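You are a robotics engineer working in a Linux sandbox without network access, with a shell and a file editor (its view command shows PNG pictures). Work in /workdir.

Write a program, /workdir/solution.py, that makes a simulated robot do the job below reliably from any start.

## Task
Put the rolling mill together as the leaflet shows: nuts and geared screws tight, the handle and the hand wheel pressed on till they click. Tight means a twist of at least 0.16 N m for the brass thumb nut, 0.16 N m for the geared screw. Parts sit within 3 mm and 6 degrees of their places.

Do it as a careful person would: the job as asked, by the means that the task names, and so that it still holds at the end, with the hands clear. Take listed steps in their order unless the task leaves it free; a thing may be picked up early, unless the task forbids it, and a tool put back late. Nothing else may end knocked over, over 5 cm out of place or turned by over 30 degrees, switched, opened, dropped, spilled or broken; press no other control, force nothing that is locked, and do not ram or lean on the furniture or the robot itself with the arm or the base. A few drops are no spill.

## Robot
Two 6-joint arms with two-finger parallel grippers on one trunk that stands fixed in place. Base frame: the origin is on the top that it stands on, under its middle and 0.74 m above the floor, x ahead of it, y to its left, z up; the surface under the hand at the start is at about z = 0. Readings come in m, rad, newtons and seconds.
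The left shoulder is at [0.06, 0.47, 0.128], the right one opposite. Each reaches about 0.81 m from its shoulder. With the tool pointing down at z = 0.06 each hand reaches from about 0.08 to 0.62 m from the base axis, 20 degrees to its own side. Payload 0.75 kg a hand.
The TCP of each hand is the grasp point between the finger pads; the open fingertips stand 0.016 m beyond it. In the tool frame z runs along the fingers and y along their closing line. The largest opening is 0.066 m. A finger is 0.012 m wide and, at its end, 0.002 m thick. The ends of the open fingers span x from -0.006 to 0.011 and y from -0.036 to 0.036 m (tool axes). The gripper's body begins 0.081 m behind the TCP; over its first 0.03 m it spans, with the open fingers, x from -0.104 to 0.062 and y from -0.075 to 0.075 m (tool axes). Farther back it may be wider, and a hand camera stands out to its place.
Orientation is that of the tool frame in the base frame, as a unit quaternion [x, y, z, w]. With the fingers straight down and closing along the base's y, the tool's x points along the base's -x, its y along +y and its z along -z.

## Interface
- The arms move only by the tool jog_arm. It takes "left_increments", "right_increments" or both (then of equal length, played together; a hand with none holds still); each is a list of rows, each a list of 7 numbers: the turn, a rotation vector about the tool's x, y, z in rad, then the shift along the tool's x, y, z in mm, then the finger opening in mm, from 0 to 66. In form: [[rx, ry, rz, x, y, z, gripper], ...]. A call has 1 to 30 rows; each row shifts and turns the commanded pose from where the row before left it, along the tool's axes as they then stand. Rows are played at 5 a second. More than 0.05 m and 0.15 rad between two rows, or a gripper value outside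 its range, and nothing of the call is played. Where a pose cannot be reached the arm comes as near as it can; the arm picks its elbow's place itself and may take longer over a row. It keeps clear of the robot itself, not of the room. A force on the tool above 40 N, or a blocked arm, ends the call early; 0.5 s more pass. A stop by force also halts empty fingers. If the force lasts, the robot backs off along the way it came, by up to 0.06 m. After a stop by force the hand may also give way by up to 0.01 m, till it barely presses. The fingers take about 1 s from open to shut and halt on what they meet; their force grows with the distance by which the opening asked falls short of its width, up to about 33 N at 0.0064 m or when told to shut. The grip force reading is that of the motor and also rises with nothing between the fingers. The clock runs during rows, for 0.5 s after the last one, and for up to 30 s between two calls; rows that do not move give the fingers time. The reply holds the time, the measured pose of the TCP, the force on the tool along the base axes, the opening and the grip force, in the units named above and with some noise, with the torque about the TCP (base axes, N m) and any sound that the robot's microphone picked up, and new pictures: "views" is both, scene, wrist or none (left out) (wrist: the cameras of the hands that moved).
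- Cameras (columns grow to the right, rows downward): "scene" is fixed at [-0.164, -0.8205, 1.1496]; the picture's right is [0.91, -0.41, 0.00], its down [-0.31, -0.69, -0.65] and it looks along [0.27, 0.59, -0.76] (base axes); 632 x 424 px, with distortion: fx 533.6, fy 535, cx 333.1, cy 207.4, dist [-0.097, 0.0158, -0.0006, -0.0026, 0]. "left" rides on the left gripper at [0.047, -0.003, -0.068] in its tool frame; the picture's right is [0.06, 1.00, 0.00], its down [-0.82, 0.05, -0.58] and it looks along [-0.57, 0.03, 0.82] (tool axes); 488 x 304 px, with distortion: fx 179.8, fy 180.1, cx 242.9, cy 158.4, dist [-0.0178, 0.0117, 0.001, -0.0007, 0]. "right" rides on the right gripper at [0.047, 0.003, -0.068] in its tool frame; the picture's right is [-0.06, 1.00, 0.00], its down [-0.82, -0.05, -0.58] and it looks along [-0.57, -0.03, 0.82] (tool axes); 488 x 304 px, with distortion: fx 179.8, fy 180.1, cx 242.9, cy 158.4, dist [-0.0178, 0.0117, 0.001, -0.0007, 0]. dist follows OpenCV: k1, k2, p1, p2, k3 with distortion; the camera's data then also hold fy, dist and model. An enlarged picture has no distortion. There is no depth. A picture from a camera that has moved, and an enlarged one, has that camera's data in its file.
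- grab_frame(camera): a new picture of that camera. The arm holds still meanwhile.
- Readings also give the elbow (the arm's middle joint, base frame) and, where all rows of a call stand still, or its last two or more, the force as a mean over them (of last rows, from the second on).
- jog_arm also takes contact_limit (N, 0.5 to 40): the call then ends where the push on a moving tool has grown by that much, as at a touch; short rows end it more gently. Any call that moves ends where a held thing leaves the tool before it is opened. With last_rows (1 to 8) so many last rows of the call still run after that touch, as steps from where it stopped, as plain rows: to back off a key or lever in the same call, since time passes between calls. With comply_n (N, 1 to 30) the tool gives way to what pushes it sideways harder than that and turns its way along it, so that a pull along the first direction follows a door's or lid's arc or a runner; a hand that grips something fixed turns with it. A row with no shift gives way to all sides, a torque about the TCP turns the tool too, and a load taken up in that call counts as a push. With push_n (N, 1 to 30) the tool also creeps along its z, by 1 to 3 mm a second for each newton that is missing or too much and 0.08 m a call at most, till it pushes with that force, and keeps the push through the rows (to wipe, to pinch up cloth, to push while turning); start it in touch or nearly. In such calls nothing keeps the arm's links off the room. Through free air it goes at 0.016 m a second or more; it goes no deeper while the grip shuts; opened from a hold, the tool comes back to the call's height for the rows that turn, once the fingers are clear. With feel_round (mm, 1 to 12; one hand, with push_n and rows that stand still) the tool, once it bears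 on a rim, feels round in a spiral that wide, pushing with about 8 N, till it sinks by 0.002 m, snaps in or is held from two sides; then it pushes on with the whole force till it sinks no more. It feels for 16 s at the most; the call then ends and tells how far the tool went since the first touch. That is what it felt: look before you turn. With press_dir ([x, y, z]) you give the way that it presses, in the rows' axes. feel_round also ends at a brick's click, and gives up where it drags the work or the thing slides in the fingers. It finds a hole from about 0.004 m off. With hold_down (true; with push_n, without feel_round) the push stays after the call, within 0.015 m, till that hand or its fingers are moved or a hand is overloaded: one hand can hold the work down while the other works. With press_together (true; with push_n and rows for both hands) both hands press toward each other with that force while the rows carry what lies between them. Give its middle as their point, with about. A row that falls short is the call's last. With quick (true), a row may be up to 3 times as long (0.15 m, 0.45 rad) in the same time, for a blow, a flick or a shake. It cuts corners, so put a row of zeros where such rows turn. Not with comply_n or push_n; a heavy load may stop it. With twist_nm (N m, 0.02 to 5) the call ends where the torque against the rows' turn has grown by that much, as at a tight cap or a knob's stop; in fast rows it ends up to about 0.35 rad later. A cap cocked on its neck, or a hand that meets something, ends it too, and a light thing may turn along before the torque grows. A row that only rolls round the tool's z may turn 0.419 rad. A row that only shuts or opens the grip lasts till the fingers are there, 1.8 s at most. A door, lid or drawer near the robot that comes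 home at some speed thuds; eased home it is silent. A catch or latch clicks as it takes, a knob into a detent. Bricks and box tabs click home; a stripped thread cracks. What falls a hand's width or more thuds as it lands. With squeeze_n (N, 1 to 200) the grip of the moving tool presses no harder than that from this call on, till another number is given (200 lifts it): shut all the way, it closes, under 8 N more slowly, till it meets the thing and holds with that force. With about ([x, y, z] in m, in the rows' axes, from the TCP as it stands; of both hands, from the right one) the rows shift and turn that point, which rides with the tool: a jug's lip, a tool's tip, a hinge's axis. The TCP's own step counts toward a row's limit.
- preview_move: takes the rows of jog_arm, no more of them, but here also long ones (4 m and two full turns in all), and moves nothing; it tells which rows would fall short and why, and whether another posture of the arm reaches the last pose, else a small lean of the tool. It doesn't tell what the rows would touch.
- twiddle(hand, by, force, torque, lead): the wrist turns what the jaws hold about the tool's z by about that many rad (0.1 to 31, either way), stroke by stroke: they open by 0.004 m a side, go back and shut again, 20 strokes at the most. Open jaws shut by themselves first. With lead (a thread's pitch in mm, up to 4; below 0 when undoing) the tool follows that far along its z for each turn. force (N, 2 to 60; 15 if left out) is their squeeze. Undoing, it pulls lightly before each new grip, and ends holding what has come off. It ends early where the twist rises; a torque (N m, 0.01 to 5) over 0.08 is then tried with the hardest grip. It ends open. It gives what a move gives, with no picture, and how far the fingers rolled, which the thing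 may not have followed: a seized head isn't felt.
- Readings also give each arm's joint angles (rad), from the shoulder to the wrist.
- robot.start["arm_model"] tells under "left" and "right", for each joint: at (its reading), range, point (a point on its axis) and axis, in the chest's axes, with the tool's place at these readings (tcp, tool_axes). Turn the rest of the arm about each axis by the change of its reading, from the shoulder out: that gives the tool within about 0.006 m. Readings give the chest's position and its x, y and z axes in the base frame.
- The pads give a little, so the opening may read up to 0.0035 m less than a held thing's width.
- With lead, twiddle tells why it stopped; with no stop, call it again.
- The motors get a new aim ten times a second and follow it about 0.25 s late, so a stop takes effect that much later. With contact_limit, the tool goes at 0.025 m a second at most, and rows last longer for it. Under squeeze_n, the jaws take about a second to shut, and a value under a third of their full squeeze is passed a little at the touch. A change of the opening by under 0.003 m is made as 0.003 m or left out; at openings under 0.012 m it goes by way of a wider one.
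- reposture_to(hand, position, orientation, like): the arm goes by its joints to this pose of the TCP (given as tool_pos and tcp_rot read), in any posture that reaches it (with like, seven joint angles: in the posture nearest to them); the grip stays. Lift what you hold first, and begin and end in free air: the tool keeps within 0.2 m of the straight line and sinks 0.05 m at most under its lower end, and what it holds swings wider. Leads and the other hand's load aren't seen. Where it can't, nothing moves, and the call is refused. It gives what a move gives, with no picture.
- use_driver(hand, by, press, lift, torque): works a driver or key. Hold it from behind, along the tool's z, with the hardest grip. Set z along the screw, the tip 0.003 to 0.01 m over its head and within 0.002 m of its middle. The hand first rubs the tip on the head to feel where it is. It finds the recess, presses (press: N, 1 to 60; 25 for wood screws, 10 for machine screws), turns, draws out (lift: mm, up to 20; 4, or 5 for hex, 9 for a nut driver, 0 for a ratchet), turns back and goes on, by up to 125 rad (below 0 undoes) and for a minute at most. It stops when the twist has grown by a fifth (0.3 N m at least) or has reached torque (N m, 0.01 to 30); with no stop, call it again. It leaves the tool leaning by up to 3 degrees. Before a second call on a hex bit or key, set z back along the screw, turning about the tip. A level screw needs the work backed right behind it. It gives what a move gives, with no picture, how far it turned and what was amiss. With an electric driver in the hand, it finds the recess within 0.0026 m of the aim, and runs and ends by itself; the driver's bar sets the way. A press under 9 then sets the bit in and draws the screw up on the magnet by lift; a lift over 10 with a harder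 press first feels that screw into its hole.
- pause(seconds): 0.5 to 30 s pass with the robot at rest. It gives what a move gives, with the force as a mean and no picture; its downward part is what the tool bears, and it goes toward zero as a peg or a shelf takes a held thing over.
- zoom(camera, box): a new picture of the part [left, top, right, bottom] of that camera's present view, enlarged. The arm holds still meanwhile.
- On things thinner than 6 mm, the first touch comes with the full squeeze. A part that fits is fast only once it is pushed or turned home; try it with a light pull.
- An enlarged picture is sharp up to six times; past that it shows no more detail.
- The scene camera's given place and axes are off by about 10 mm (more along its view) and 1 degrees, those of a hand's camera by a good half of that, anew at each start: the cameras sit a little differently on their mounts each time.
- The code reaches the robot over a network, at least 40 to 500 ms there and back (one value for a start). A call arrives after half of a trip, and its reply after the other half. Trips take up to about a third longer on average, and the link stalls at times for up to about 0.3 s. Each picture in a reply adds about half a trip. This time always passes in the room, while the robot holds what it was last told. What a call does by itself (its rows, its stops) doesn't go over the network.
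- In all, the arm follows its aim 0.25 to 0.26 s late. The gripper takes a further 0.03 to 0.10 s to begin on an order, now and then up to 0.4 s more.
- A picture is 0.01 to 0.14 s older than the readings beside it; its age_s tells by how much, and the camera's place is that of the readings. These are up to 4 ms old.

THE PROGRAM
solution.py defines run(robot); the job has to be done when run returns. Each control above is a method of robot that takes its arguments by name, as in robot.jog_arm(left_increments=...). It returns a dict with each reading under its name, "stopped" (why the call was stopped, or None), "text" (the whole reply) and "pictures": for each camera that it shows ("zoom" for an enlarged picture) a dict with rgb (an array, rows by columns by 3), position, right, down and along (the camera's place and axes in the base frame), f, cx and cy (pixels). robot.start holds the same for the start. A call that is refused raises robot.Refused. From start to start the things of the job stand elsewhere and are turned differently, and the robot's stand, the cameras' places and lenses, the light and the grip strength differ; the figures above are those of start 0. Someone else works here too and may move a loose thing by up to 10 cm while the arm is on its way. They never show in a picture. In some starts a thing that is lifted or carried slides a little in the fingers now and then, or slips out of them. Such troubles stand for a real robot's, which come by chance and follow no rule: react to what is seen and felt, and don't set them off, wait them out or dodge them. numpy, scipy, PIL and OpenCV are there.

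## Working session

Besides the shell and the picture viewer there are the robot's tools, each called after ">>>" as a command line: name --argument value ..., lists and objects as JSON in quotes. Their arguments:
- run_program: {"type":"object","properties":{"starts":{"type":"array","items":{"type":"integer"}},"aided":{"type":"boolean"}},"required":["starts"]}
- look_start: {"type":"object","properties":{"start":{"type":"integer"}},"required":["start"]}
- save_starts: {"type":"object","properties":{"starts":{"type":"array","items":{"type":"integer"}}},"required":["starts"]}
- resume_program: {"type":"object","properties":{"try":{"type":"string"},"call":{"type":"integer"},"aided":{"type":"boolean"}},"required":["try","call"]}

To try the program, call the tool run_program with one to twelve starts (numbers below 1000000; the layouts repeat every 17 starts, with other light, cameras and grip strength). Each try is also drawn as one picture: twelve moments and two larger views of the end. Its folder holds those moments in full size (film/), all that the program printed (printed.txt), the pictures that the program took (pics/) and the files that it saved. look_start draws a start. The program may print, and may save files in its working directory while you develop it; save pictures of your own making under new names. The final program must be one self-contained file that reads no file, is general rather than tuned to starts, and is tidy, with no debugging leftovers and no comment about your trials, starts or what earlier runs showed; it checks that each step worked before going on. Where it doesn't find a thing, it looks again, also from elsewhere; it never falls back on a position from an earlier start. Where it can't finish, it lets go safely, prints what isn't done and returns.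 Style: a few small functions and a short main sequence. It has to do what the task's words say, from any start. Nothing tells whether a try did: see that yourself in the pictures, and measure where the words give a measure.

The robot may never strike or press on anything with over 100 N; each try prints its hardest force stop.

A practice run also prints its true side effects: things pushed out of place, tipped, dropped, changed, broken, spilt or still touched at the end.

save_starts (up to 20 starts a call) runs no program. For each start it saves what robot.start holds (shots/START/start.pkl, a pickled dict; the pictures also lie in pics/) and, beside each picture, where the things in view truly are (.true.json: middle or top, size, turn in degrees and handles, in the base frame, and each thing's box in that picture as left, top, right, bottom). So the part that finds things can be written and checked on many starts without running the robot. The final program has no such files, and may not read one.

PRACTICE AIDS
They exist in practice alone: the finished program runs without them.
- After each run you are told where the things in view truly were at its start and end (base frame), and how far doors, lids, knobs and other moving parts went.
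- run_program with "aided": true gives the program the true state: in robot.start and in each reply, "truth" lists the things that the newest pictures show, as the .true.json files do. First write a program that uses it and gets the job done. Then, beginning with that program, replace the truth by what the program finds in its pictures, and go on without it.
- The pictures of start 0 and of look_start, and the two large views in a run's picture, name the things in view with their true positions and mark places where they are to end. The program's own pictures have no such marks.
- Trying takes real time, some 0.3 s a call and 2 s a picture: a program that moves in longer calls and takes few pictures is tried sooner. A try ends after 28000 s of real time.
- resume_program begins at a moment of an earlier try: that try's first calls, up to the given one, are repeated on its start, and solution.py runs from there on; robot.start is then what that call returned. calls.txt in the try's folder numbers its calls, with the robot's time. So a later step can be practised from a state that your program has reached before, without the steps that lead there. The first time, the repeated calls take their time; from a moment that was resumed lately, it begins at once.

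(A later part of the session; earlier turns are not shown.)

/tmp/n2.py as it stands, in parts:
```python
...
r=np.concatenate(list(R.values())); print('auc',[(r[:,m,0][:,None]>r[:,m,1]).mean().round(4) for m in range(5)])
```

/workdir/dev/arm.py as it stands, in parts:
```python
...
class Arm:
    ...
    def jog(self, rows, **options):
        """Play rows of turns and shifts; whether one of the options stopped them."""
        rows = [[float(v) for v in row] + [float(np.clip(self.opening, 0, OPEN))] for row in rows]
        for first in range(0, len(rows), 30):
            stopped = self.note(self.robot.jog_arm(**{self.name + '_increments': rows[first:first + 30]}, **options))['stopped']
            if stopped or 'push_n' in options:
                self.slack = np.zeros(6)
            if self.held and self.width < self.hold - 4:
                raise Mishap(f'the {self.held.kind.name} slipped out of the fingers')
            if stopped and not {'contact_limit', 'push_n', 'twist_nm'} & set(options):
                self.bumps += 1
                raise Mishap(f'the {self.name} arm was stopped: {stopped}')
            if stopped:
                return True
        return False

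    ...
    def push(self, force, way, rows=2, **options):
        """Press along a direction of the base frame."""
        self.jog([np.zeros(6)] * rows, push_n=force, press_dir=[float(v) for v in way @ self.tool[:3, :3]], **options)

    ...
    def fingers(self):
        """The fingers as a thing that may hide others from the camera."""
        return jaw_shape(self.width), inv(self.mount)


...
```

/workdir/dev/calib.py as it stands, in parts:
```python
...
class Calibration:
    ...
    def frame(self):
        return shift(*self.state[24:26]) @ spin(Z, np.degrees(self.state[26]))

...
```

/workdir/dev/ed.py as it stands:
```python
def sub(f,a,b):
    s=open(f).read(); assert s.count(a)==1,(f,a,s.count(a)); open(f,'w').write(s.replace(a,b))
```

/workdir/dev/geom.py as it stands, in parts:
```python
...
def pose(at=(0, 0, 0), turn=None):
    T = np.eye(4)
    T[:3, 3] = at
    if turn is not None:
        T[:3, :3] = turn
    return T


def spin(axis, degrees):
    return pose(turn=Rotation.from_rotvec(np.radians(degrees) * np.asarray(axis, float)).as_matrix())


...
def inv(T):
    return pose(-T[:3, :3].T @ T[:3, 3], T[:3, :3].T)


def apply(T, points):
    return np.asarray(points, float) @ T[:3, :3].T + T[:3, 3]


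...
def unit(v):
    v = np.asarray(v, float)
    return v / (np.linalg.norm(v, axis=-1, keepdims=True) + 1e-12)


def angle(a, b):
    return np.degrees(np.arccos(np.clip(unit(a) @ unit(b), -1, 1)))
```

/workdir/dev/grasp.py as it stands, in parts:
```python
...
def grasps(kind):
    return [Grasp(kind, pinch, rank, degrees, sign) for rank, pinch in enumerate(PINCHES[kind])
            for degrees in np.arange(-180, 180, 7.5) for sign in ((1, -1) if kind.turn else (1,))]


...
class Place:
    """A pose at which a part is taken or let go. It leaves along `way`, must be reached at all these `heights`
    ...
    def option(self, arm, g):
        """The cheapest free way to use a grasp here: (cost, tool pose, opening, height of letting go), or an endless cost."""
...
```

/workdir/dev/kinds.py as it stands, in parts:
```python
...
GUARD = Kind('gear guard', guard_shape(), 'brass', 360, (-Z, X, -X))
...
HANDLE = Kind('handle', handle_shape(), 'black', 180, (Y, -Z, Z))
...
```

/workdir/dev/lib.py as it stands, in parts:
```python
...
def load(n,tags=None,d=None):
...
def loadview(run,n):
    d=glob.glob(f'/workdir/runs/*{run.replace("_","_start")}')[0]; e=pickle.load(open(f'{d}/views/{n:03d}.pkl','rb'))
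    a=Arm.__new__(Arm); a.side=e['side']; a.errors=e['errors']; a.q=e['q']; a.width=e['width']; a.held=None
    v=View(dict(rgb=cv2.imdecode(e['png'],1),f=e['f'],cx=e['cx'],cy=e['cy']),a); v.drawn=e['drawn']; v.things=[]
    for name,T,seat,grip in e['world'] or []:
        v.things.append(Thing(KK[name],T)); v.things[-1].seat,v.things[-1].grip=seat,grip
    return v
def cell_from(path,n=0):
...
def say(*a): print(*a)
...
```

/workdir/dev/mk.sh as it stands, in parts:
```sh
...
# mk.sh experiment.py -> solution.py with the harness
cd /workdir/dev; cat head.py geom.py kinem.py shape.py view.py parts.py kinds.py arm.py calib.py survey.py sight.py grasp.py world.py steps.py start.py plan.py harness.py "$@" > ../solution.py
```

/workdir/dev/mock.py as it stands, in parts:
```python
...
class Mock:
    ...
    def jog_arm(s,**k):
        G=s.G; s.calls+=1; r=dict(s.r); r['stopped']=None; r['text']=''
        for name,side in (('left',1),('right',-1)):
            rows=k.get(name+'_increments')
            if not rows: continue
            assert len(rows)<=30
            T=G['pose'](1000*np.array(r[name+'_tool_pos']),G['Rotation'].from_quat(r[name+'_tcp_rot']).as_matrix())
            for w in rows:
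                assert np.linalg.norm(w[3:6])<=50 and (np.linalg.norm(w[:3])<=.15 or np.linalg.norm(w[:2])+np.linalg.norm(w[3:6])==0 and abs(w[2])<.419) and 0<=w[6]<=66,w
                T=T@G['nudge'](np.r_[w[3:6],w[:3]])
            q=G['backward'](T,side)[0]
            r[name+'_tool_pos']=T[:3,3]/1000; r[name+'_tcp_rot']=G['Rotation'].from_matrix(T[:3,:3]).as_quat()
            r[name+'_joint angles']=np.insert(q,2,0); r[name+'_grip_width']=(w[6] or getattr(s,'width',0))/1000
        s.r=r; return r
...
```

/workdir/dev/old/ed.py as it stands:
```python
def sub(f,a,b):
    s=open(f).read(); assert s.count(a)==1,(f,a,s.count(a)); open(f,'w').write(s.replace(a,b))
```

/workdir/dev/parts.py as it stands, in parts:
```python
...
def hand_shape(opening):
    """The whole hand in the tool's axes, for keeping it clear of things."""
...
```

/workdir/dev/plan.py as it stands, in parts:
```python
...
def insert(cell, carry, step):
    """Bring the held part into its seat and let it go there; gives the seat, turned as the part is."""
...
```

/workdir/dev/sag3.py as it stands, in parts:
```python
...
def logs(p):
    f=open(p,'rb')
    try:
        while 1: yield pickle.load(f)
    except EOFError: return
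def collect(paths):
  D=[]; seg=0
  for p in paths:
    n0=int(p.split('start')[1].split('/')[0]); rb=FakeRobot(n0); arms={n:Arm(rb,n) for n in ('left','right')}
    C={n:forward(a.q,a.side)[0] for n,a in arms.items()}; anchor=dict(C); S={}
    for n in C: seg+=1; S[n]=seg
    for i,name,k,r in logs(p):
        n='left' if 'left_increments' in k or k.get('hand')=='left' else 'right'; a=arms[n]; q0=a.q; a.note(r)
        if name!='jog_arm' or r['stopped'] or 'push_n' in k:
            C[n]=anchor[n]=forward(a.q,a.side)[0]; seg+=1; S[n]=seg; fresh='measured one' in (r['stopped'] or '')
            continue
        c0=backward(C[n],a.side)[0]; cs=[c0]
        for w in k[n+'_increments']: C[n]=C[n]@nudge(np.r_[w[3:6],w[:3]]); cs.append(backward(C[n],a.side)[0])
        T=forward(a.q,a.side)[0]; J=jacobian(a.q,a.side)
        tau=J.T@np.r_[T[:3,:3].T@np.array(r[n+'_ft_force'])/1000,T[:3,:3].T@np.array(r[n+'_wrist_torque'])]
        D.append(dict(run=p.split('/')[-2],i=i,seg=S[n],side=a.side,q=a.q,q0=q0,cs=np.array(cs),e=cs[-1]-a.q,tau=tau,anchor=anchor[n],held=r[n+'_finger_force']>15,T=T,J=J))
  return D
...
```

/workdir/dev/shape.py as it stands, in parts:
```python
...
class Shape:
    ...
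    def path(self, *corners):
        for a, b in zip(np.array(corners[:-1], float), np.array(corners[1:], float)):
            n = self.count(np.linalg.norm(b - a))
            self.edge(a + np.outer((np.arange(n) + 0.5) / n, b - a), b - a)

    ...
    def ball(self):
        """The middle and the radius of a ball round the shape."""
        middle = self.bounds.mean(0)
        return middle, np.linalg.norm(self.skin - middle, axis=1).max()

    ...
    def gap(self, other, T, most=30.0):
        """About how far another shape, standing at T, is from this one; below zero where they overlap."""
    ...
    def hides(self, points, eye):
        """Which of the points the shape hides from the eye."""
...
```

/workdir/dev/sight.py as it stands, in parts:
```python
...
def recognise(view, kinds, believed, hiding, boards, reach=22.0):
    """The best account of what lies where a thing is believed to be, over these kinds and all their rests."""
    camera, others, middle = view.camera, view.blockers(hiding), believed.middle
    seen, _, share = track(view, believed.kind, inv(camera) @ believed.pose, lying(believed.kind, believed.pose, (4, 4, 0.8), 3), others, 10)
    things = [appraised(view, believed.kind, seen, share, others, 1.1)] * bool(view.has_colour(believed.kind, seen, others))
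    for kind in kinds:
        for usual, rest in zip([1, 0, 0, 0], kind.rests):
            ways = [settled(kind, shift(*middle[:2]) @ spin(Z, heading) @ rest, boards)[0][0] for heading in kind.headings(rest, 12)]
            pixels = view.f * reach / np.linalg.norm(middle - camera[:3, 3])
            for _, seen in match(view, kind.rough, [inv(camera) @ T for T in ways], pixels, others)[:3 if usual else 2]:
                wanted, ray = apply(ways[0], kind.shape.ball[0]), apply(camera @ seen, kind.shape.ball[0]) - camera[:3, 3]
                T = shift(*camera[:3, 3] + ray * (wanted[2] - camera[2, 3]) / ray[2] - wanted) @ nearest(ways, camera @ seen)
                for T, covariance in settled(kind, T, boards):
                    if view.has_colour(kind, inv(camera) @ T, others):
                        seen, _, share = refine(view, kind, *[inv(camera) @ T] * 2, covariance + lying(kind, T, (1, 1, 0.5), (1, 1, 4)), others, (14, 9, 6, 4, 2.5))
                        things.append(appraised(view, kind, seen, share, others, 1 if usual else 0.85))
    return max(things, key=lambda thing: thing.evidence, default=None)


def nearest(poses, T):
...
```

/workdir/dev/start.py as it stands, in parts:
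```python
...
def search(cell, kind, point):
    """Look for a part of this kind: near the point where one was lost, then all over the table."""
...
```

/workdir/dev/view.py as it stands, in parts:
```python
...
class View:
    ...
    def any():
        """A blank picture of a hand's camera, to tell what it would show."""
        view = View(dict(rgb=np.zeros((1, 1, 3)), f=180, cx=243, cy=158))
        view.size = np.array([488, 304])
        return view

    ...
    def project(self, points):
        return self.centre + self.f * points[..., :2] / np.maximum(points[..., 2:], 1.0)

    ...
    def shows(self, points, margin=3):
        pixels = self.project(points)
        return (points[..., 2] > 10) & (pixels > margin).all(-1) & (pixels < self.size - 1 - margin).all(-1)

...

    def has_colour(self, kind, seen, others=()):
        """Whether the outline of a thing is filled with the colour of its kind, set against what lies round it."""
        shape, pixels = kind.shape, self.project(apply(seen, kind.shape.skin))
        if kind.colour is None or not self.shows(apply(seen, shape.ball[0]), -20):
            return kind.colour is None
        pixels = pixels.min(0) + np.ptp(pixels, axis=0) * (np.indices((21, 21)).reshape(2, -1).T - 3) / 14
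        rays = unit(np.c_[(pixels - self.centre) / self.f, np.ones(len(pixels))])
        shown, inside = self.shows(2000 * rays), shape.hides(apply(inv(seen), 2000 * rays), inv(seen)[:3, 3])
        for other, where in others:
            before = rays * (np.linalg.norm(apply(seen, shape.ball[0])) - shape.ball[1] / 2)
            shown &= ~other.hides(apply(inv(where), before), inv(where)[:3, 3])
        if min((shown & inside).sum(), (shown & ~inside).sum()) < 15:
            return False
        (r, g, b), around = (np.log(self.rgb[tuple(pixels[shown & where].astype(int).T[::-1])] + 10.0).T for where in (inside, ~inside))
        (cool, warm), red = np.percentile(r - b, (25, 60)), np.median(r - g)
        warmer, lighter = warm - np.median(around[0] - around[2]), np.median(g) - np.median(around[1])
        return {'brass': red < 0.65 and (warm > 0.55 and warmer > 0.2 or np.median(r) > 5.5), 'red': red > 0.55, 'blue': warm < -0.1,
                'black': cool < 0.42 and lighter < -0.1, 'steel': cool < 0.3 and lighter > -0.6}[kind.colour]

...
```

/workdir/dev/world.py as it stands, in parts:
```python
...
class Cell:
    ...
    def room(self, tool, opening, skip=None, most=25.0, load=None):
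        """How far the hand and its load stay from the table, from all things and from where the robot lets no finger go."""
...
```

```bash
cd /workdir/dev; cat > st2.py <<'EOF'
import re,sys,glob,numpy as np
for d in sorted(glob.glob(f'/workdir/runs/{sys.argv[1]}_start*')):
    if not glob.glob(d+'/out.txt'): continue
    n=d.split('/')[-1]; kind=None
    for l in open(d+'/out.txt'):
        m=re.search(r'PLAN ([a-z ]+) \[',l)
        if m: kind=m.group(1)
        m=re.search(r'(in hand) (\w+) (\S+) \S+ \[([^\]]*)\]',l) or re.search(r'(look) \(\w+, (\w+)\).*load (\S+) \[([^\]]*)\]',l)
        if m:
            v=np.array(m.group(4).split(),float)
            if np.linalg.norm(v[:3])>2.6 or np.linalg.norm(v[3:])>4.5 or m.group(2)=='False': print(n,l.split(']')[0].split()[-1],kind,m.group(1),m.group(2),m.group(3),v)
        if 'slipped' in l: print(n,l.strip())
EOF
python st2.py '0[12]*'
```

```text
013_start0 v13 None in hand False 0.35 [0. 0. 0. 0. 0. 0.]
016_start0 v25 plain roller look True 0.76 [ 0.   0.6 -0.  -5.   0.1  0. ]
016_start0 [135 288s v36] MISHAP the tall bearing slipped out of the fingers
016_start4 v25 plain roller look True 0.76 [ 0.   1.  -0.1 -6.9  0.   0. ]
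016_start4 v27 plain roller look True 0.59 [-0.   0.1 -5.8  6.4 -0.1  0. ]
016_start7 v26 tall bearing look True 0.96 [ 0.   1.1 -3.7  1.7 -0.1 -0.2]
017_start7 v57 tall bearing look True 0.95 [ 0.1  1.1 -4.5  1.8 -0.1 -0. ]
017_start7 v94 feed table look True 0.85 [-0.4 -3.4 -3.4 -4.   0.4  0.2]
017_start7 v96 feed table look True 0.94 [-0.4 -2.4 -1.3 -2.4  0.4  0.1]
017_start9 [70 180s v30] MISHAP the short bearing slipped out of the fingers [213. 111. 131.]
017_start9 [85 210s v35] MISHAP the short bearing slipped out of the fingers [219. 121. 208.]
018_start4 v48 hand wheel look True 0.57 [ 0.1  1.1  2.5  1.6 -0.6  0. ]
018_start7 v20 bridge look True 0.94 [-0.1  0.  -5.3  0.1  0.1  0.4]
018_start7 v29 geared screw look True 0.71 [ 0.  -2.2  1.7 -2.6 -0.1 -0. ]
018_start9 v5 gear guard look True 0.73 [ 0.7 -0.  -3.9 -0.  -0.4 -0.3]
018_start9 v21 brass gear look True 0.71 [ 0.2  2.1  0.4  6.8 -0.2  0. ]
018_start9 v23 brass gear look True 0.72 [-0.2  2.3  0.1  7.5  0.4  0. ]
018_start9 v25 brass gear look True 0.7 [ 0.1  1.9  0.1  6.4 -0.4  0. ]
019_start0 [12 23s v3] MISHAP the bridge slipped out of the fingers [ 434. -156.  203.]
019_start0 v10 bridge look True 0.9 [ 0.2 -0.2 -3.7 -0.4  0.   0.7]
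022_start0 [121 292s v51] MISHAP the short bearing slipped out of the fingers [124.  33. 185.]
022_start0 v153 feed table look True 0.93 [ 0.9  4.5 -2.   4.3 -0.9  0. ]
022_start0 v155 feed table look True 0.85 [ 0.7  3.4 -2.2  3.5 -0.7 -0.1]
022_start0 v172 bridge look True 0.94 [-0.1  0.  -4.6  0.1  0.1 -0.7]
022_start0 v194 thumb nut look True 0.7 [ 0.2  1.7 -1.5  6.6 -0.1 -0. ]
022_start0 v216 geared screw look False 0.33 [0. 0. 0. 0. 0. 0.]
022_start1 v42 short bearing in hand True 0.93 [ 0.1 -0.   3.3  0.  -0.2 -0.2]
022_start1 v118 feed table in hand True 0.91 [-0.   1.5  2.4  0.4  0.  -0.1]
022_start1 v206 handle in hand True 0.71 [ 0.1  0.9  0.8 -5.9  1.  -0.3]
022_start14 v195 brass gear in hand True 0.86 [-0.2 -3.7  0.5 -0.6  0.5 -0. ]
022_start2 v116 feed table look True 0.84 [ 0.4  1.9 -4.8  3.  -0.4 -0.1]
022_start2 v128 gear guard look False 0.34 [0. 0. 0. 0. 0. 0.]
022_start2 v131 gear guard look False 0.2 [0. 0. 0. 0. 0. 0.]
022_start7 v135 bridge look True 0.96 [-0.2  0.  -7.1  0.   0.1  0.1]
022_start7 [772 1447s v194] MISHAP the brass gear slipped out of the fingers [ 251. -403.   69.]
```

```bash
cd /workdir/dev; cat tp2.py; cat > /tmp/q.py <<'EOF'
import sys; sys.path.insert(0,'/workdir/dev')
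from lib import *
c=cell_from('/workdir/runs/022_start0/cp_17.pkl',0); h=[t for t in c.things if t.kind is HANDLE][0]; print(h.pose, c.frame.pose[:3,3])
src=Place(c,h,h.pose)
for arm in c.arms:
    ok=[(g,src.option(arm,g)) for g in range(len(src.grasps))]
    print(arm.name,'reachable',int(np.isfinite(src.costs[arm]).any(1).sum()),'free',[(src.grasps[g].width,round(angle(o[1][:3,2],-Z)),round(o[0],1)) for g,o in ok if o[0]<np.inf])
    for g in range(len(src.grasps)):
        s=src.costs[arm][g].argmin()
        if np.isfinite(src.costs[arm][g,s]) and src.grasps[g].possible and g%3==0:
            T=src.tools[g,s]; o=src.grasps[g].width+8
            print('   ',g,src.grasps[g].width,T[:3,2].round(2),T[:3,0].round(1),[(t.kind.name,round(hand_shape(round(o)).gap(t.kind.shape,inv(T)@t.pose,8),1)) for t in c.things if t is not h and hand_shape(round(o)).gap(t.kind.shape,inv(T)@t.pose,8)<2.5],round(c.room(T,o,skip=h,most=8),1))
EOF
python /tmp/q.py | cut -c1-220
```

```text
from lib import *
def plans(c,which=range(20),W=0):
    for i in which:
        s=STEPS[i]; t=time.time(); th=[x for x in c.loose() if x.kind is s.kind]
        if not th: print('  missing',s.kind.name); continue
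        th=min(th,key=lambda e:np.linalg.norm(e.middle-apply(c.frame.pose,s.seat[:3,3]))); txt=f'  {i} {s.kind.name:15s} {th.middle.round()}'; worst=0
        for k in range(3):
            tg=s.place(c,th); p=plan(Place(c,th,th.pose),tg)
            if not p: txt+=' NONE'; worst=99; break
            txt+=f' | {p.arm.name[0]} c{p.cost:.1f} w{p.grasp.width:.0f} tilt {angle(p.take[1][:3,2],-Z):.0f}/{angle(p.put[1][:3,2],-Z):.0f} open {p.take[2]:.0f}/{p.put[2]:.0f} drop {p.put[3]:.0f}'
            worst+=p.cost
            if p.target is tg: break
            th.pose=p.target.pose; txt+=f' to {th.middle.round()}'
        if worst>W or k: print(txt,f'{time.time()-t:.1f}s')
        th.seat=s.seat; c.place_mill(c.frame.pose)
if __name__=='__main__':
  for n in map(int,sys.argv[1:]):
    c=cell_from(sorted(glob.glob(f'/workdir/runs/*_start{n}/cp_start.pkl'))[-1],n)
    if os.path.exists(f'/tmp/det/{n}_0.pkl'): c.things=[t for t in c.things if t.kind not in PARTS]+[Thing(KK[d[0]],d[1]) for d in pickle.load(open(f'/tmp/det/{n}_0.pkl','rb'))]
    print('start',n,c.frame.pose[:2,3]); plans(c,W=float(os.environ.get('W',2.5)))
[[  0.16   0.     0.99 184.5 ]
 [ -0.99  -0.02   0.16 -16.25]
 [  0.02  -1.    -0.     8.96]
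 [  0.     0.     0.     1.  ]] [278.05  50.17   0.31]
left reachable 90 free [(17, 30, np.float64(2.2)), (17, 23, np.float64(1.7)), (17, 15, np.float64(1.1)), (17, 15, np.float64(1.1)), (17, 23, np.float64(1.7)), (17, 30, np.float64(2.2))]
    12 17 [ 0.7   0.1  -0.71] [-0.7 -0.1 -0.7] [('robot', -27.2)] -27.2
    18 17 [ 0.38  0.04 -0.92] [-0.9 -0.2 -0.4] [] 2.3
    21 17 [ 0.26  0.02 -0.97] [1.  0.2 0.3] [] 3.7
    24 17 [ 0.   -0.02 -1.  ] [-1.  -0.2  0. ] [('frame', -17.2), ('washer', -4.4), ('bridge', -15.3), ('feed table', 0.9), ('thumb nut', -6.7), ('brass gear', 2.3), ('geared screw', -21.3)] -21.3
    69 17 [-0.25 -0.06 -0.97] [-1.  -0.1  0.3] [('frame', -20.0), ('grooved roller', -7.4), ('washer', -10.2), ('bridge', -16.2), ('tall bearing', -4.5), ('pressure block', -19.6), ('feed table', -2.6), ('thumb nut', -8.
    75 17 [ 0.13 -0.   -0.99] [-1.  -0.2 -0.1] [('frame', -10.4), ('bridge', -7.8), ('geared screw', -19.5)] -19.5
    81 17 [ 0.5   0.06 -0.87] [-0.9 -0.1 -0.5] [] 1.8
    84 17 [ 0.7   0.1  -0.71] [0.7 0.1 0.7] [('robot', -26.7)] -26.7
    192 11.8 [ 0.   -0.02 -1.  ] [-0.2  1.  -0. ] [('frame', -19.2), ('grooved roller', -10.3), ('bridge', -14.2), ('tall bearing', 1.7), ('pressure block', -16.3), ('feed table', -4.6), ('geared screw', -7.9)] -19.2
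    240 11.8 [ 0.   -0.02 -1.  ] [-0.2  1.  -0. ] [('frame', -7.6), ('grooved roller', -4.2), ('bridge', -14.3), ('tall bearing', 2.0), ('pressure block', -15.0), ('feed table', 1.7), ('geared screw', -6.3)] -15.0
    282 11.8 [ 0.06 -0.4  -0.91] [-0.1  0.9 -0.4] [('grooved roller', -10.5), ('bridge', -10.8), ('pressure block', 1.1), ('pressure block', 1.8), ('feed table', -9.2)] -10.8
    288 11.8 [ 0.   -0.02 -1.  ] [-0.2  1.  -0. ] [('frame', -7.6), ('grooved roller', -4.2), ('bridge', -14.3), ('tall bearing', 2.0), ('pressure block', -15.0), ('feed table', 1.7), ('geared screw', -6.3)] -15.0
    330 11.8 [ 0.06 -0.4  -0.91] [-0.1  0.9 -0.4] [('grooved roller', -10.5), ('bridge', -10.8), ('pressure block', 1.1), ('pressure block', 1.8), ('feed table', -9.2)] -10.8
    336 11.8 [ 0.   -0.02 -1.  ] [-0.2  1.  -0. ] [('frame', -19.2), ('grooved roller', -10.3), ('bridge', -14.2), ('tall bearing', 1.7), ('pressure block', -16.3), ('feed table', -4.6), ('geared screw', -7.9)] -19.2
right reachable 144 free [(17, 30, np.float64(2.1)), (17, 23, np.float64(1.6)), (17, 15, np.float64(1.2)), (17, 15, np.float64(1.2)), (17, 23, np.float64(1.6)), (17, 30, np.float64(2.1))]
    12 17 [ 0.7   0.1  -0.71] [-0.7 -0.1 -0.7] [('robot', -27.2)] -27.2
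    18 17 [ 0.38  0.04 -0.92] [-0.9 -0.2 -0.4] [] 2.3
    21 17 [ 0.26  0.02 -0.97] [1.  0.2 0.3] [] 3.7
    24 17 [ 0.   -0.02 -1.  ] [-1.  -0.2  0. ] [('frame', -17.2), ('washer', -4.4), ('bridge', -15.3), ('feed table', 0.9), ('thumb nut', -6.7), ('brass gear', 2.3), ('geared screw', -21.3)] -21.3
    69 17 [-0.25 -0.06 -0.97] [-1.  -0.1  0.3] [('frame', -20.0), ('grooved roller', -7.4), ('washer', -10.2), ('bridge', -16.2), ('tall bearing', -4.5), ('pressure block', -19.6), ('feed table', -2.6), ('thumb nut', -8.
    75 17 [ 0.13 -0.   -0.99] [-1.  -0.2 -0.1] [('frame', -10.4), ('bridge', -7.8), ('geared screw', -19.5)] -19.5
    81 17 [ 0.5   0.06 -0.87] [-0.9 -0.1 -0.5] [] 1.8
    84 17 [ 0.7   0.1  -0.71] [0.7 0.1 0.7] [('robot', -26.7)] -26.7
    192 11.8 [ 0.   -0.02 -1.  ] [-0.2  1.  -0. ] [('frame', -19.2), ('grooved roller', -10.3), ('bridge', -14.2), ('tall bearing', 1.7), ('pressure block', -16.3), ('feed table', -4.6), ('geared screw', -7.9)] -19.2
    195 11.8 [-0.02  0.11 -0.99] [ 0.2 -1.  -0.1] [('frame', -18.5), ('grooved roller', -9.7), ('bridge', -14.7), ('tall bearing', -0.5), ('pressure block', -17.3), ('feed table', -1.0), ('geared screw', -7.9)] -18.5
    237 11.8 [ 0.04 -0.28 -0.96] [ 0.2 -0.9  0.3] [('frame', -18.7), ('grooved roller', -12.4), ('bridge', -12.5), ('tall bearing', -5.3), ('pressure block', -18.3), ('feed table', 2.2), ('geared screw', -7.9)] -18.7
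    240 11.8 [ 0.   -0.02 -1.  ] [-0.2  1.  -0. ] [('frame', -7.6), ('grooved roller', -4.2), ('bridge', -14.3), ('tall bearing', 2.0), ('pressure block', -15.0), ('feed table', 1.7), ('geared screw', -6.3)] -15.0
    243 11.8 [-0.02  0.11 -0.99] [ 0.2 -1.  -0.1] [('frame', -3.8), ('grooved roller', -2.6), ('bridge', -7.5), ('pressure block', -8.6), ('geared screw', -1.0)] -8.6
    246 11.8 [-0.06  0.36 -0.93] [-0.1  0.9  0.4] [('frame', -3.2)] -3.2
    249 11.8 [-0.08  0.47 -0.88] [ 0.1 -0.9 -0.5] [('frame', -3.0)] -3.0
    252 11.8 [-0.11  0.68 -0.72] [-0.1  0.7  0.7] [('frame', -2.8)] -2.8
    255 11.8 [-0.12  0.77 -0.63] [ 0.1 -0.6 -0.8] [('frame', -3.6), ('parts board', -2.6)] -3.6
    282 11.8 [ 0.06 -0.4  -0.91] [-0.1  0.9 -0.4] [('grooved roller', -10.5), ('bridge', -10.8), ('pressure block', 1.1), ('pressure block', 1.8), ('feed table', -9.2)] -10.8
    285 11.8 [ 0.04 -0.28 -0.96] [ 0.2 -0.9  0.3] [('frame', -0.9), ('grooved roller', -10.7), ('bridge', -12.1), ('pressure block', -3.4), ('feed table', -9.2)] -12.1
    288 11.8 [ 0.   -0.02 -1.  ] [-0.2  1.  -0. ] [('frame', -7.6), ('grooved roller', -4.2), ('bridge', -14.3), ('tall bearing', 2.0), ('pressure block', -15.0), ('feed table', 1.7), ('geared screw', -6.3)] -15.0
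    291 11.8 [-0.02  0.11 -0.99] [ 0.2 -1.  -0.1] [('frame', -3.8), ('grooved roller', -2.6), ('bridge', -7.5), ('pressure block', -8.6), ('geared screw', -1.0)] -8.6
    294 11.8 [-0.06  0.36 -0.93] [-0.1  0.9  0.4] [('frame', -3.2)] -3.2
    297 11.8 [-0.08  0.47 -0.88] [ 0.1 -0.9 -0.5] [('frame', -3.0)] -3.0
    300 11.8 [-0.11  0.68 -0.72] [-0.1  0.7  0.7] [('frame', -2.8)] -2.8
    303 11.8 [-0.12  0.77 -0.63] [ 0.1 -0.6 -0.8] [('frame', -3.6), ('parts board', -2.6)] -3.6
    330 11.8 [ 0.06 -0.4  -0.91] [-0.1  0.9 -0.4] [('grooved roller', -10.5), ('bridge', -10.8), ('pressure block', 1.1), ('pressure block', 1.8), ('feed table', -9.2)] -10.8
    333 11.8 [ 0.04 -0.28 -0.96] [ 0.2 -0.9  0.3] [('frame', -0.9), ('grooved roller', -10.7), ('bridge', -12.1), ('pressure block', -3.4), ('feed table', -9.2)] -12.1
    336 11.8 [ 0.   -0.02 -1.  ] [-0.2  1.  -0. ] [('frame', -19.2), ('grooved roller', -10.3), ('bridge', -14.2), ('tall bearing', 1.7), ('pressure block', -16.3), ('feed table', -4.6), ('geared screw', -7.9)] -19.2
    339 11.8 [-0.02  0.11 -0.99] [ 0.2 -1.  -0.1] [('frame', -18.5), ('grooved roller', -9.7), ('bridge', -14.7), ('tall bearing', -0.5), ('pressure block', -17.3), ('feed table', -1.0), ('geared screw', -7.9)] -18.5
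    381 11.8 [ 0.04 -0.28 -0.96] [ 0.2 -0.9  0.3] [('frame', -18.7), ('grooved roller', -12.4), ('bridge', -12.5), ('tall bearing', -5.3), ('pressure block', -18.3), ('feed table', 2.2), ('geared screw', -7.9)] -18.7
```

```bash
cd /workdir/dev; cat > jg.py <<'EOF'
"""jg.py run_start arm first last: the calls"""
from lib import *
f=open(glob.glob(f'/workdir/runs/*{sys.argv[1].replace("_","_start")}/jogs.pkl')[0],'rb'); a=sys.argv[2]; R0=None
np.set_printoptions(precision=2,suppress=True,linewidth=220)
while True:
    try: n,name,k,r=pickle.load(f)
    except EOFError: break
    if int(sys.argv[3])<=n<=int(sys.argv[4]):
        R=Rotation.from_quat(r[a+'_tcp_rot']); R0=R0 or R; rows=np.array(k.get(a+'_increments',[[0]*7]))
        print(n,len(rows),{x:y for x,y in k.items() if 'incr' not in x and x!='press_dir'},(1000*np.array(r[a+'_tool_pos'])).round(1),np.degrees((R*R0.inv()).as_rotvec()).round(1),'F',r[a+'_ft_force'],'T',r[a+'_wrist_torque'],'q',np.array(r[a+'_joint angles'])[[0,1,3,4,5,6]].round(3),r[a+'_grip_width'],r.get('heard',''))
EOF
python jg.py 022_14 right 826 835; python jg.py 022_1 right 862 869;  python jg.py 022_13 right 900 906
```

```text
826 7 {'contact_limit': 16} [295.  -51.4  69.7] [0. 0. 0.] F [-2.2, -4.4, -0.7] T [0.11, -0.06, 0.07] q [ 1.13  0.28  1.82 -0.31  0.64 -0.28] 0.0548 
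827 5 {'contact_limit': 16} [295.8 -40.4  68.9] [-0.2  0.1 -0.3] F [-2.3, -6.6, -1.7] T [0.15, -0.02, 0.05] q [ 1.15  0.31  1.77 -0.31  0.67 -0.27] 0.0548 
828 8 {'push_n': 12} [296.  -38.9  68.8] [-1.5  0.3 -0.6] F [-7.1, -12.7, 7.5] T [-0.23, 0.07, 0.0] q [ 1.15  0.32  1.75 -0.31  0.7  -0.27] 0.0548 
829 8 {'push_n': 16} [296.2 -38.7  68.7] [-1.7  0.4 -0.7] F [-8.2, -17.1, 10.1] T [-0.34, 0.11, -0.02] q [ 1.15  0.33  1.74 -0.31  0.71 -0.27] 0.0548 
830 8 {'push_n': 20} [297.  -36.6  67.5] [-2.1  0.5 -0.9] F [-10.9, -23.7, 8.0] T [-0.1, 0.01, 0.08] q [ 1.15  0.34  1.73 -0.31  0.72 -0.26] 0.0548 
831 8 {'push_n': 24} [297.9 -33.4  65.5] [-2.6  0.8 -1.5] F [-2.9, -4.1, 5.0] T [0.34, -0.12, 0.09] q [ 1.15  0.36  1.7  -0.3   0.74 -0.26] 0.0541 
832 8 {'push_n': 28} [298.3 -33.7  66.8] [-3.7  1.6 -3.2] F [-1.9, -5.4, 6.0] T [0.67, 0.0, 0.2] q [ 1.16  0.37  1.67 -0.3   0.79 -0.24] 0.0541 
833 8 {'push_n': 30} [299.7 -35.2  67.5] [-5.2  2.  -4. ] F [-2.5, -7.5, 4.9] T [0.75, -0.73, 0.21] q [ 1.15  0.38  1.65 -0.3   0.83 -0.24] 0.0541 
834 2 {} [299.4 -34.7  67.5] [-4.9  2.2 -4. ] F [-1.0, -2.1, 2.6] T [0.44, -0.21, 0.14] q [ 1.15  0.38  1.65 -0.29  0.83 -0.24] 0.066 
835 6 {} [289.1 -39.4  98.6] [-4.1  2.3 -4.5] F [1.6, 1.3, -2.2] T [0.13, -0.06, 0.03] q [ 1.17  0.3   1.65 -0.28  0.89 -0.24] 0.066 
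862 7 {'contact_limit': 16} [295.7 -63.4  70.2] [0. 0. 0.] F [-2.1, -3.6, -0.8] T [0.08, 0.0, -0.01] q [ 1.12  0.24  1.87 -0.3   0.61 -0.34] 0.054 
863 5 {'contact_limit': 16} [296.6 -52.6  70. ] [-0.5 -0.   0.1] F [-1.6, -5.8, 0.5] T [0.07, 0.04, 0.02] q [ 1.13  0.27  1.83 -0.31  0.64 -0.33] 0.054 
864 8 {'push_n': 12} [297.1 -51.4  69.5] [-1.8  0.1 -0.2] F [-7.2, -14.9, 8.7] T [-0.25, 0.1, 0.07] q [ 1.13  0.29  1.8  -0.31  0.67 -0.33] 0.054 
865 8 {'push_n': 16} [297.2 -51.2  69.3] [-1.9  0.1 -0.4] F [-10.1, -20.7, 9.7] T [-0.21, 0.05, 0.09] q [ 1.13  0.29  1.8  -0.31  0.68 -0.33] 0.054 
866 8 {'push_n': 20} [297.3 -51.   69.2] [-2.2  0.4 -0.6] F [-12.4, -25.5, 9.7] T [-0.17, 0.06, 0.02] q [ 1.14  0.29  1.79 -0.31  0.69 -0.33] 0.054 
867 8 {'push_n': 24} [297.3 -49.1  68.8] [-2.6  0.4 -0.9] F [-14.7, -30.3, 13.5] T [-0.24, 0.01, 0.01] q [ 1.14  0.3   1.78 -0.31  0.7  -0.32] 0.0544 snap
868 2 {} [294.9 -38.5  69.9] [-0.5  0.5 -1. ] F [-4.5, -11.7, 1.5] T [0.44, -0.3, -0.12] q [ 1.15  0.31  1.76 -0.31  0.68 -0.3 ] 0.0655 
869 6 {} [293.8 -56.5  67.5] [ 1.4  0.3 -0.2] F [1.7, 4.7, -0.7] T [-0.13, 0.0, -0.02] q [ 1.13  0.26  1.87 -0.3   0.59 -0.32] 0.0659 
900 7 {'contact_limit': 16} [303.3  31.2 190.2] [0. 0. 0.] F [-1.5, 1.0, 9.9] T [-0.04, -0.01, -0.15] q [ 1.48  0.7   1.16 -1.36  1.53  1.87] 0.0168 
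901 2 {'push_n': 6, 'feel_round': 3} [302.7  32.2 184.1] [0.3 0.5 1.4] F [-0.4, 0.9, 0.8] T [0.01, 0.07, 0.04] q [ 1.48  0.69  1.2  -1.36  1.5   1.89] 0.0168 
902 3 {'contact_limit': 16} [302.4  32.5 184. ] [ 0.   0.9 -0.2] F [-1.0, -6.2, 4.5] T [0.03, -0.05, 0.13] q [ 1.48  0.71  1.15 -1.34  1.53  1.86] 0.0168 
903 2 {'push_n': 6, 'feel_round': 3} [301.4  34.5 184. ] [-0.3  0.9 -6.8] F [0.5, -12.9, 5.6] T [-0.19, -0.13, -0.15] q [ 1.48  0.81  0.96 -1.32  1.66  1.8 ] 0.0168 
904 6 {'contact_limit': 14} [299.5  36.7 185.7] [-1.1  1.6 -6.1] F [3.4, -2.1, -1.9] T [-0.06, -0.08, -0.13] q [ 1.48  0.81  0.95 -1.31  1.66  1.77] 0.0168 
905 6 {'contact_limit': 14} [282.4  45.7 196.9] [-0.2  1.3 -4.1] F [-0.1, 0.7, -3.2] T [0.02, 0.1, 0.09] q [ 1.51  0.8   0.93 -1.31  1.66  1.76] 0.0168 
906 5 {} [303.   31.4 200.4] [-0.   1.5 -0.2] F [0.8, 6.9, -1.1] T [-0.04, 0.02, -0.13] q [ 1.48  0.69  1.13 -1.33  1.54  1.82] 0.0168 
```

```bash
cd /workdir/dev; cp *.py old/ 2>/dev/null; python - <<'EOF'
from ed import sub
# --- guard facing
sub('view.py','''    def has_colour(self, kind, seen, others=()):
        """Whether the outline of a thing is filled with the colour of its kind, set against what lies round it."""
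        shape, pixels = kind.shape, self.project(apply(seen, kind.shape.skin))
        if kind.colour is None or not self.shows(apply(seen, shape.ball[0]), -20):
            return kind.colour is None
        pixels = pixels.min(0) + np.ptp(pixels, axis=0) * (np.indices((21, 21)).reshape(2, -1).T - 3) / 14
        rays = unit(np.c_[(pixels - self.centre) / self.f, np.ones(len(pixels))])
        shown, inside = self.shows(2000 * rays), shape.hides(apply(inv(seen), 2000 * rays), inv(seen)[:3, 3])
        for other, where in others:
            before = rays * (np.linalg.norm(apply(seen, shape.ball[0])) - shape.ball[1] / 2)
            shown &= ~other.hides(apply(inv(where), before), inv(where)[:3, 3])
        if min((shown & inside).sum(), (shown & ~inside).sum()) < 15:
            return False
        (r, g, b), around = (np.log(self.rgb[tuple(pixels[shown & where].astype(int).T[::-1])] + 10.0).T for where in (inside, ~inside))
''','''    def colours(self, shape, poses, others, n=21):
        """The logs of red, green and blue at points in and round a thing, and for each of its poses which of them it covers."""
        pixels = self.project(apply(poses[0], shape.skin))
        pixels = pixels.min(0) + np.ptp(pixels, axis=0) * (np.indices((n, n)).reshape(2, -1).T / (n - 1) - 0.15) / 0.7
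        rays = unit(np.c_[(pixels - self.centre) / self.f, np.ones(len(pixels))])
        shown, before = self.shows(2000 * rays), rays * (np.linalg.norm(apply(poses[0], shape.ball[0])) - shape.ball[1] / 2)
        for other, where in others:
            shown &= ~other.hides(apply(inv(where), before), inv(where)[:3, 3])
        covers = [shape.hides(apply(inv(seen), 2000 * rays), inv(seen)[:3, 3])[shown] for seen in poses]
        return np.log(self.rgb[tuple(pixels[shown].astype(int).T[::-1])] + 10.0).T, covers

    def has_colour(self, kind, seen, others=()):
        """Whether the outline of a thing is filled with the colour of its kind, set against what lies round it."""
        if kind.colour is None or not self.shows(apply(seen, kind.shape.ball[0]), -20):
            return kind.colour is None
        logs, (inside,) = self.colours(kind.shape, [seen], others)
        if min(inside.sum(), (~inside).sum()) < 15:
            return False
        (r, g, b), around = logs[:, inside], logs[:, ~inside]
''')
sub('sight.py','''    return max(things, key=lambda thing: thing.evidence, default=None)

''','''    best = max(things, key=lambda thing: thing.evidence, default=None)
    if best and best.kind is GUARD and best.pose[2, 2] > 0.8:
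        best.pose = camera @ facing(view, inv(camera) @ best.pose, others)
    return best


def facing(view, seen, others):
    """The standing guard's pose, turned round if its colour fills that outline better: its edges hardly tell front from back."""
    poses = [seen, seen @ spin(Z, 180)]
    (red, _, blue), covers = view.colours(GUARD.shape, poses, others, 61)
    like, unlike = (np.abs(red - blue - np.median((red - blue)[where])) for where in (covers[0] & covers[1], ~covers[0] & ~covers[1]))
    say('  facing', [int(((like < unlike) == cover)[covers[0] != covers[1]].sum()) for cover in covers])
    return poses[np.argmax([((like < unlike) == cover).sum() for cover in covers])]

''')
EOF
cat > t17.py <<'EOF'
from lib import *
import re
for d in sorted(glob.glob('/workdir/runs/0[12]*_start*')):
    if not os.path.exists(d+'/out.txt'): continue
    for m in re.finditer(r'v(\d+)\]   identify gear guard \(',open(d+'/out.txt').read()):
        k=int(m.group(1)); run=os.path.basename(d).replace('_start','_'); v=loadview(run,k); print(run,end=' ')
        facing(v,v.drawn[-1][1],[v.arm.fingers()])
EOF
python t17.py
```

```text
018_0   facing [247, 0]
018_9   facing [259, 0]
022_0   facing [239, 1]
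022_1   facing [272, 5]
022_13   facing [263, 2]
022_14   facing [239, 0]
022_2   facing [3, 262]
022_7   facing [246, 1]
```

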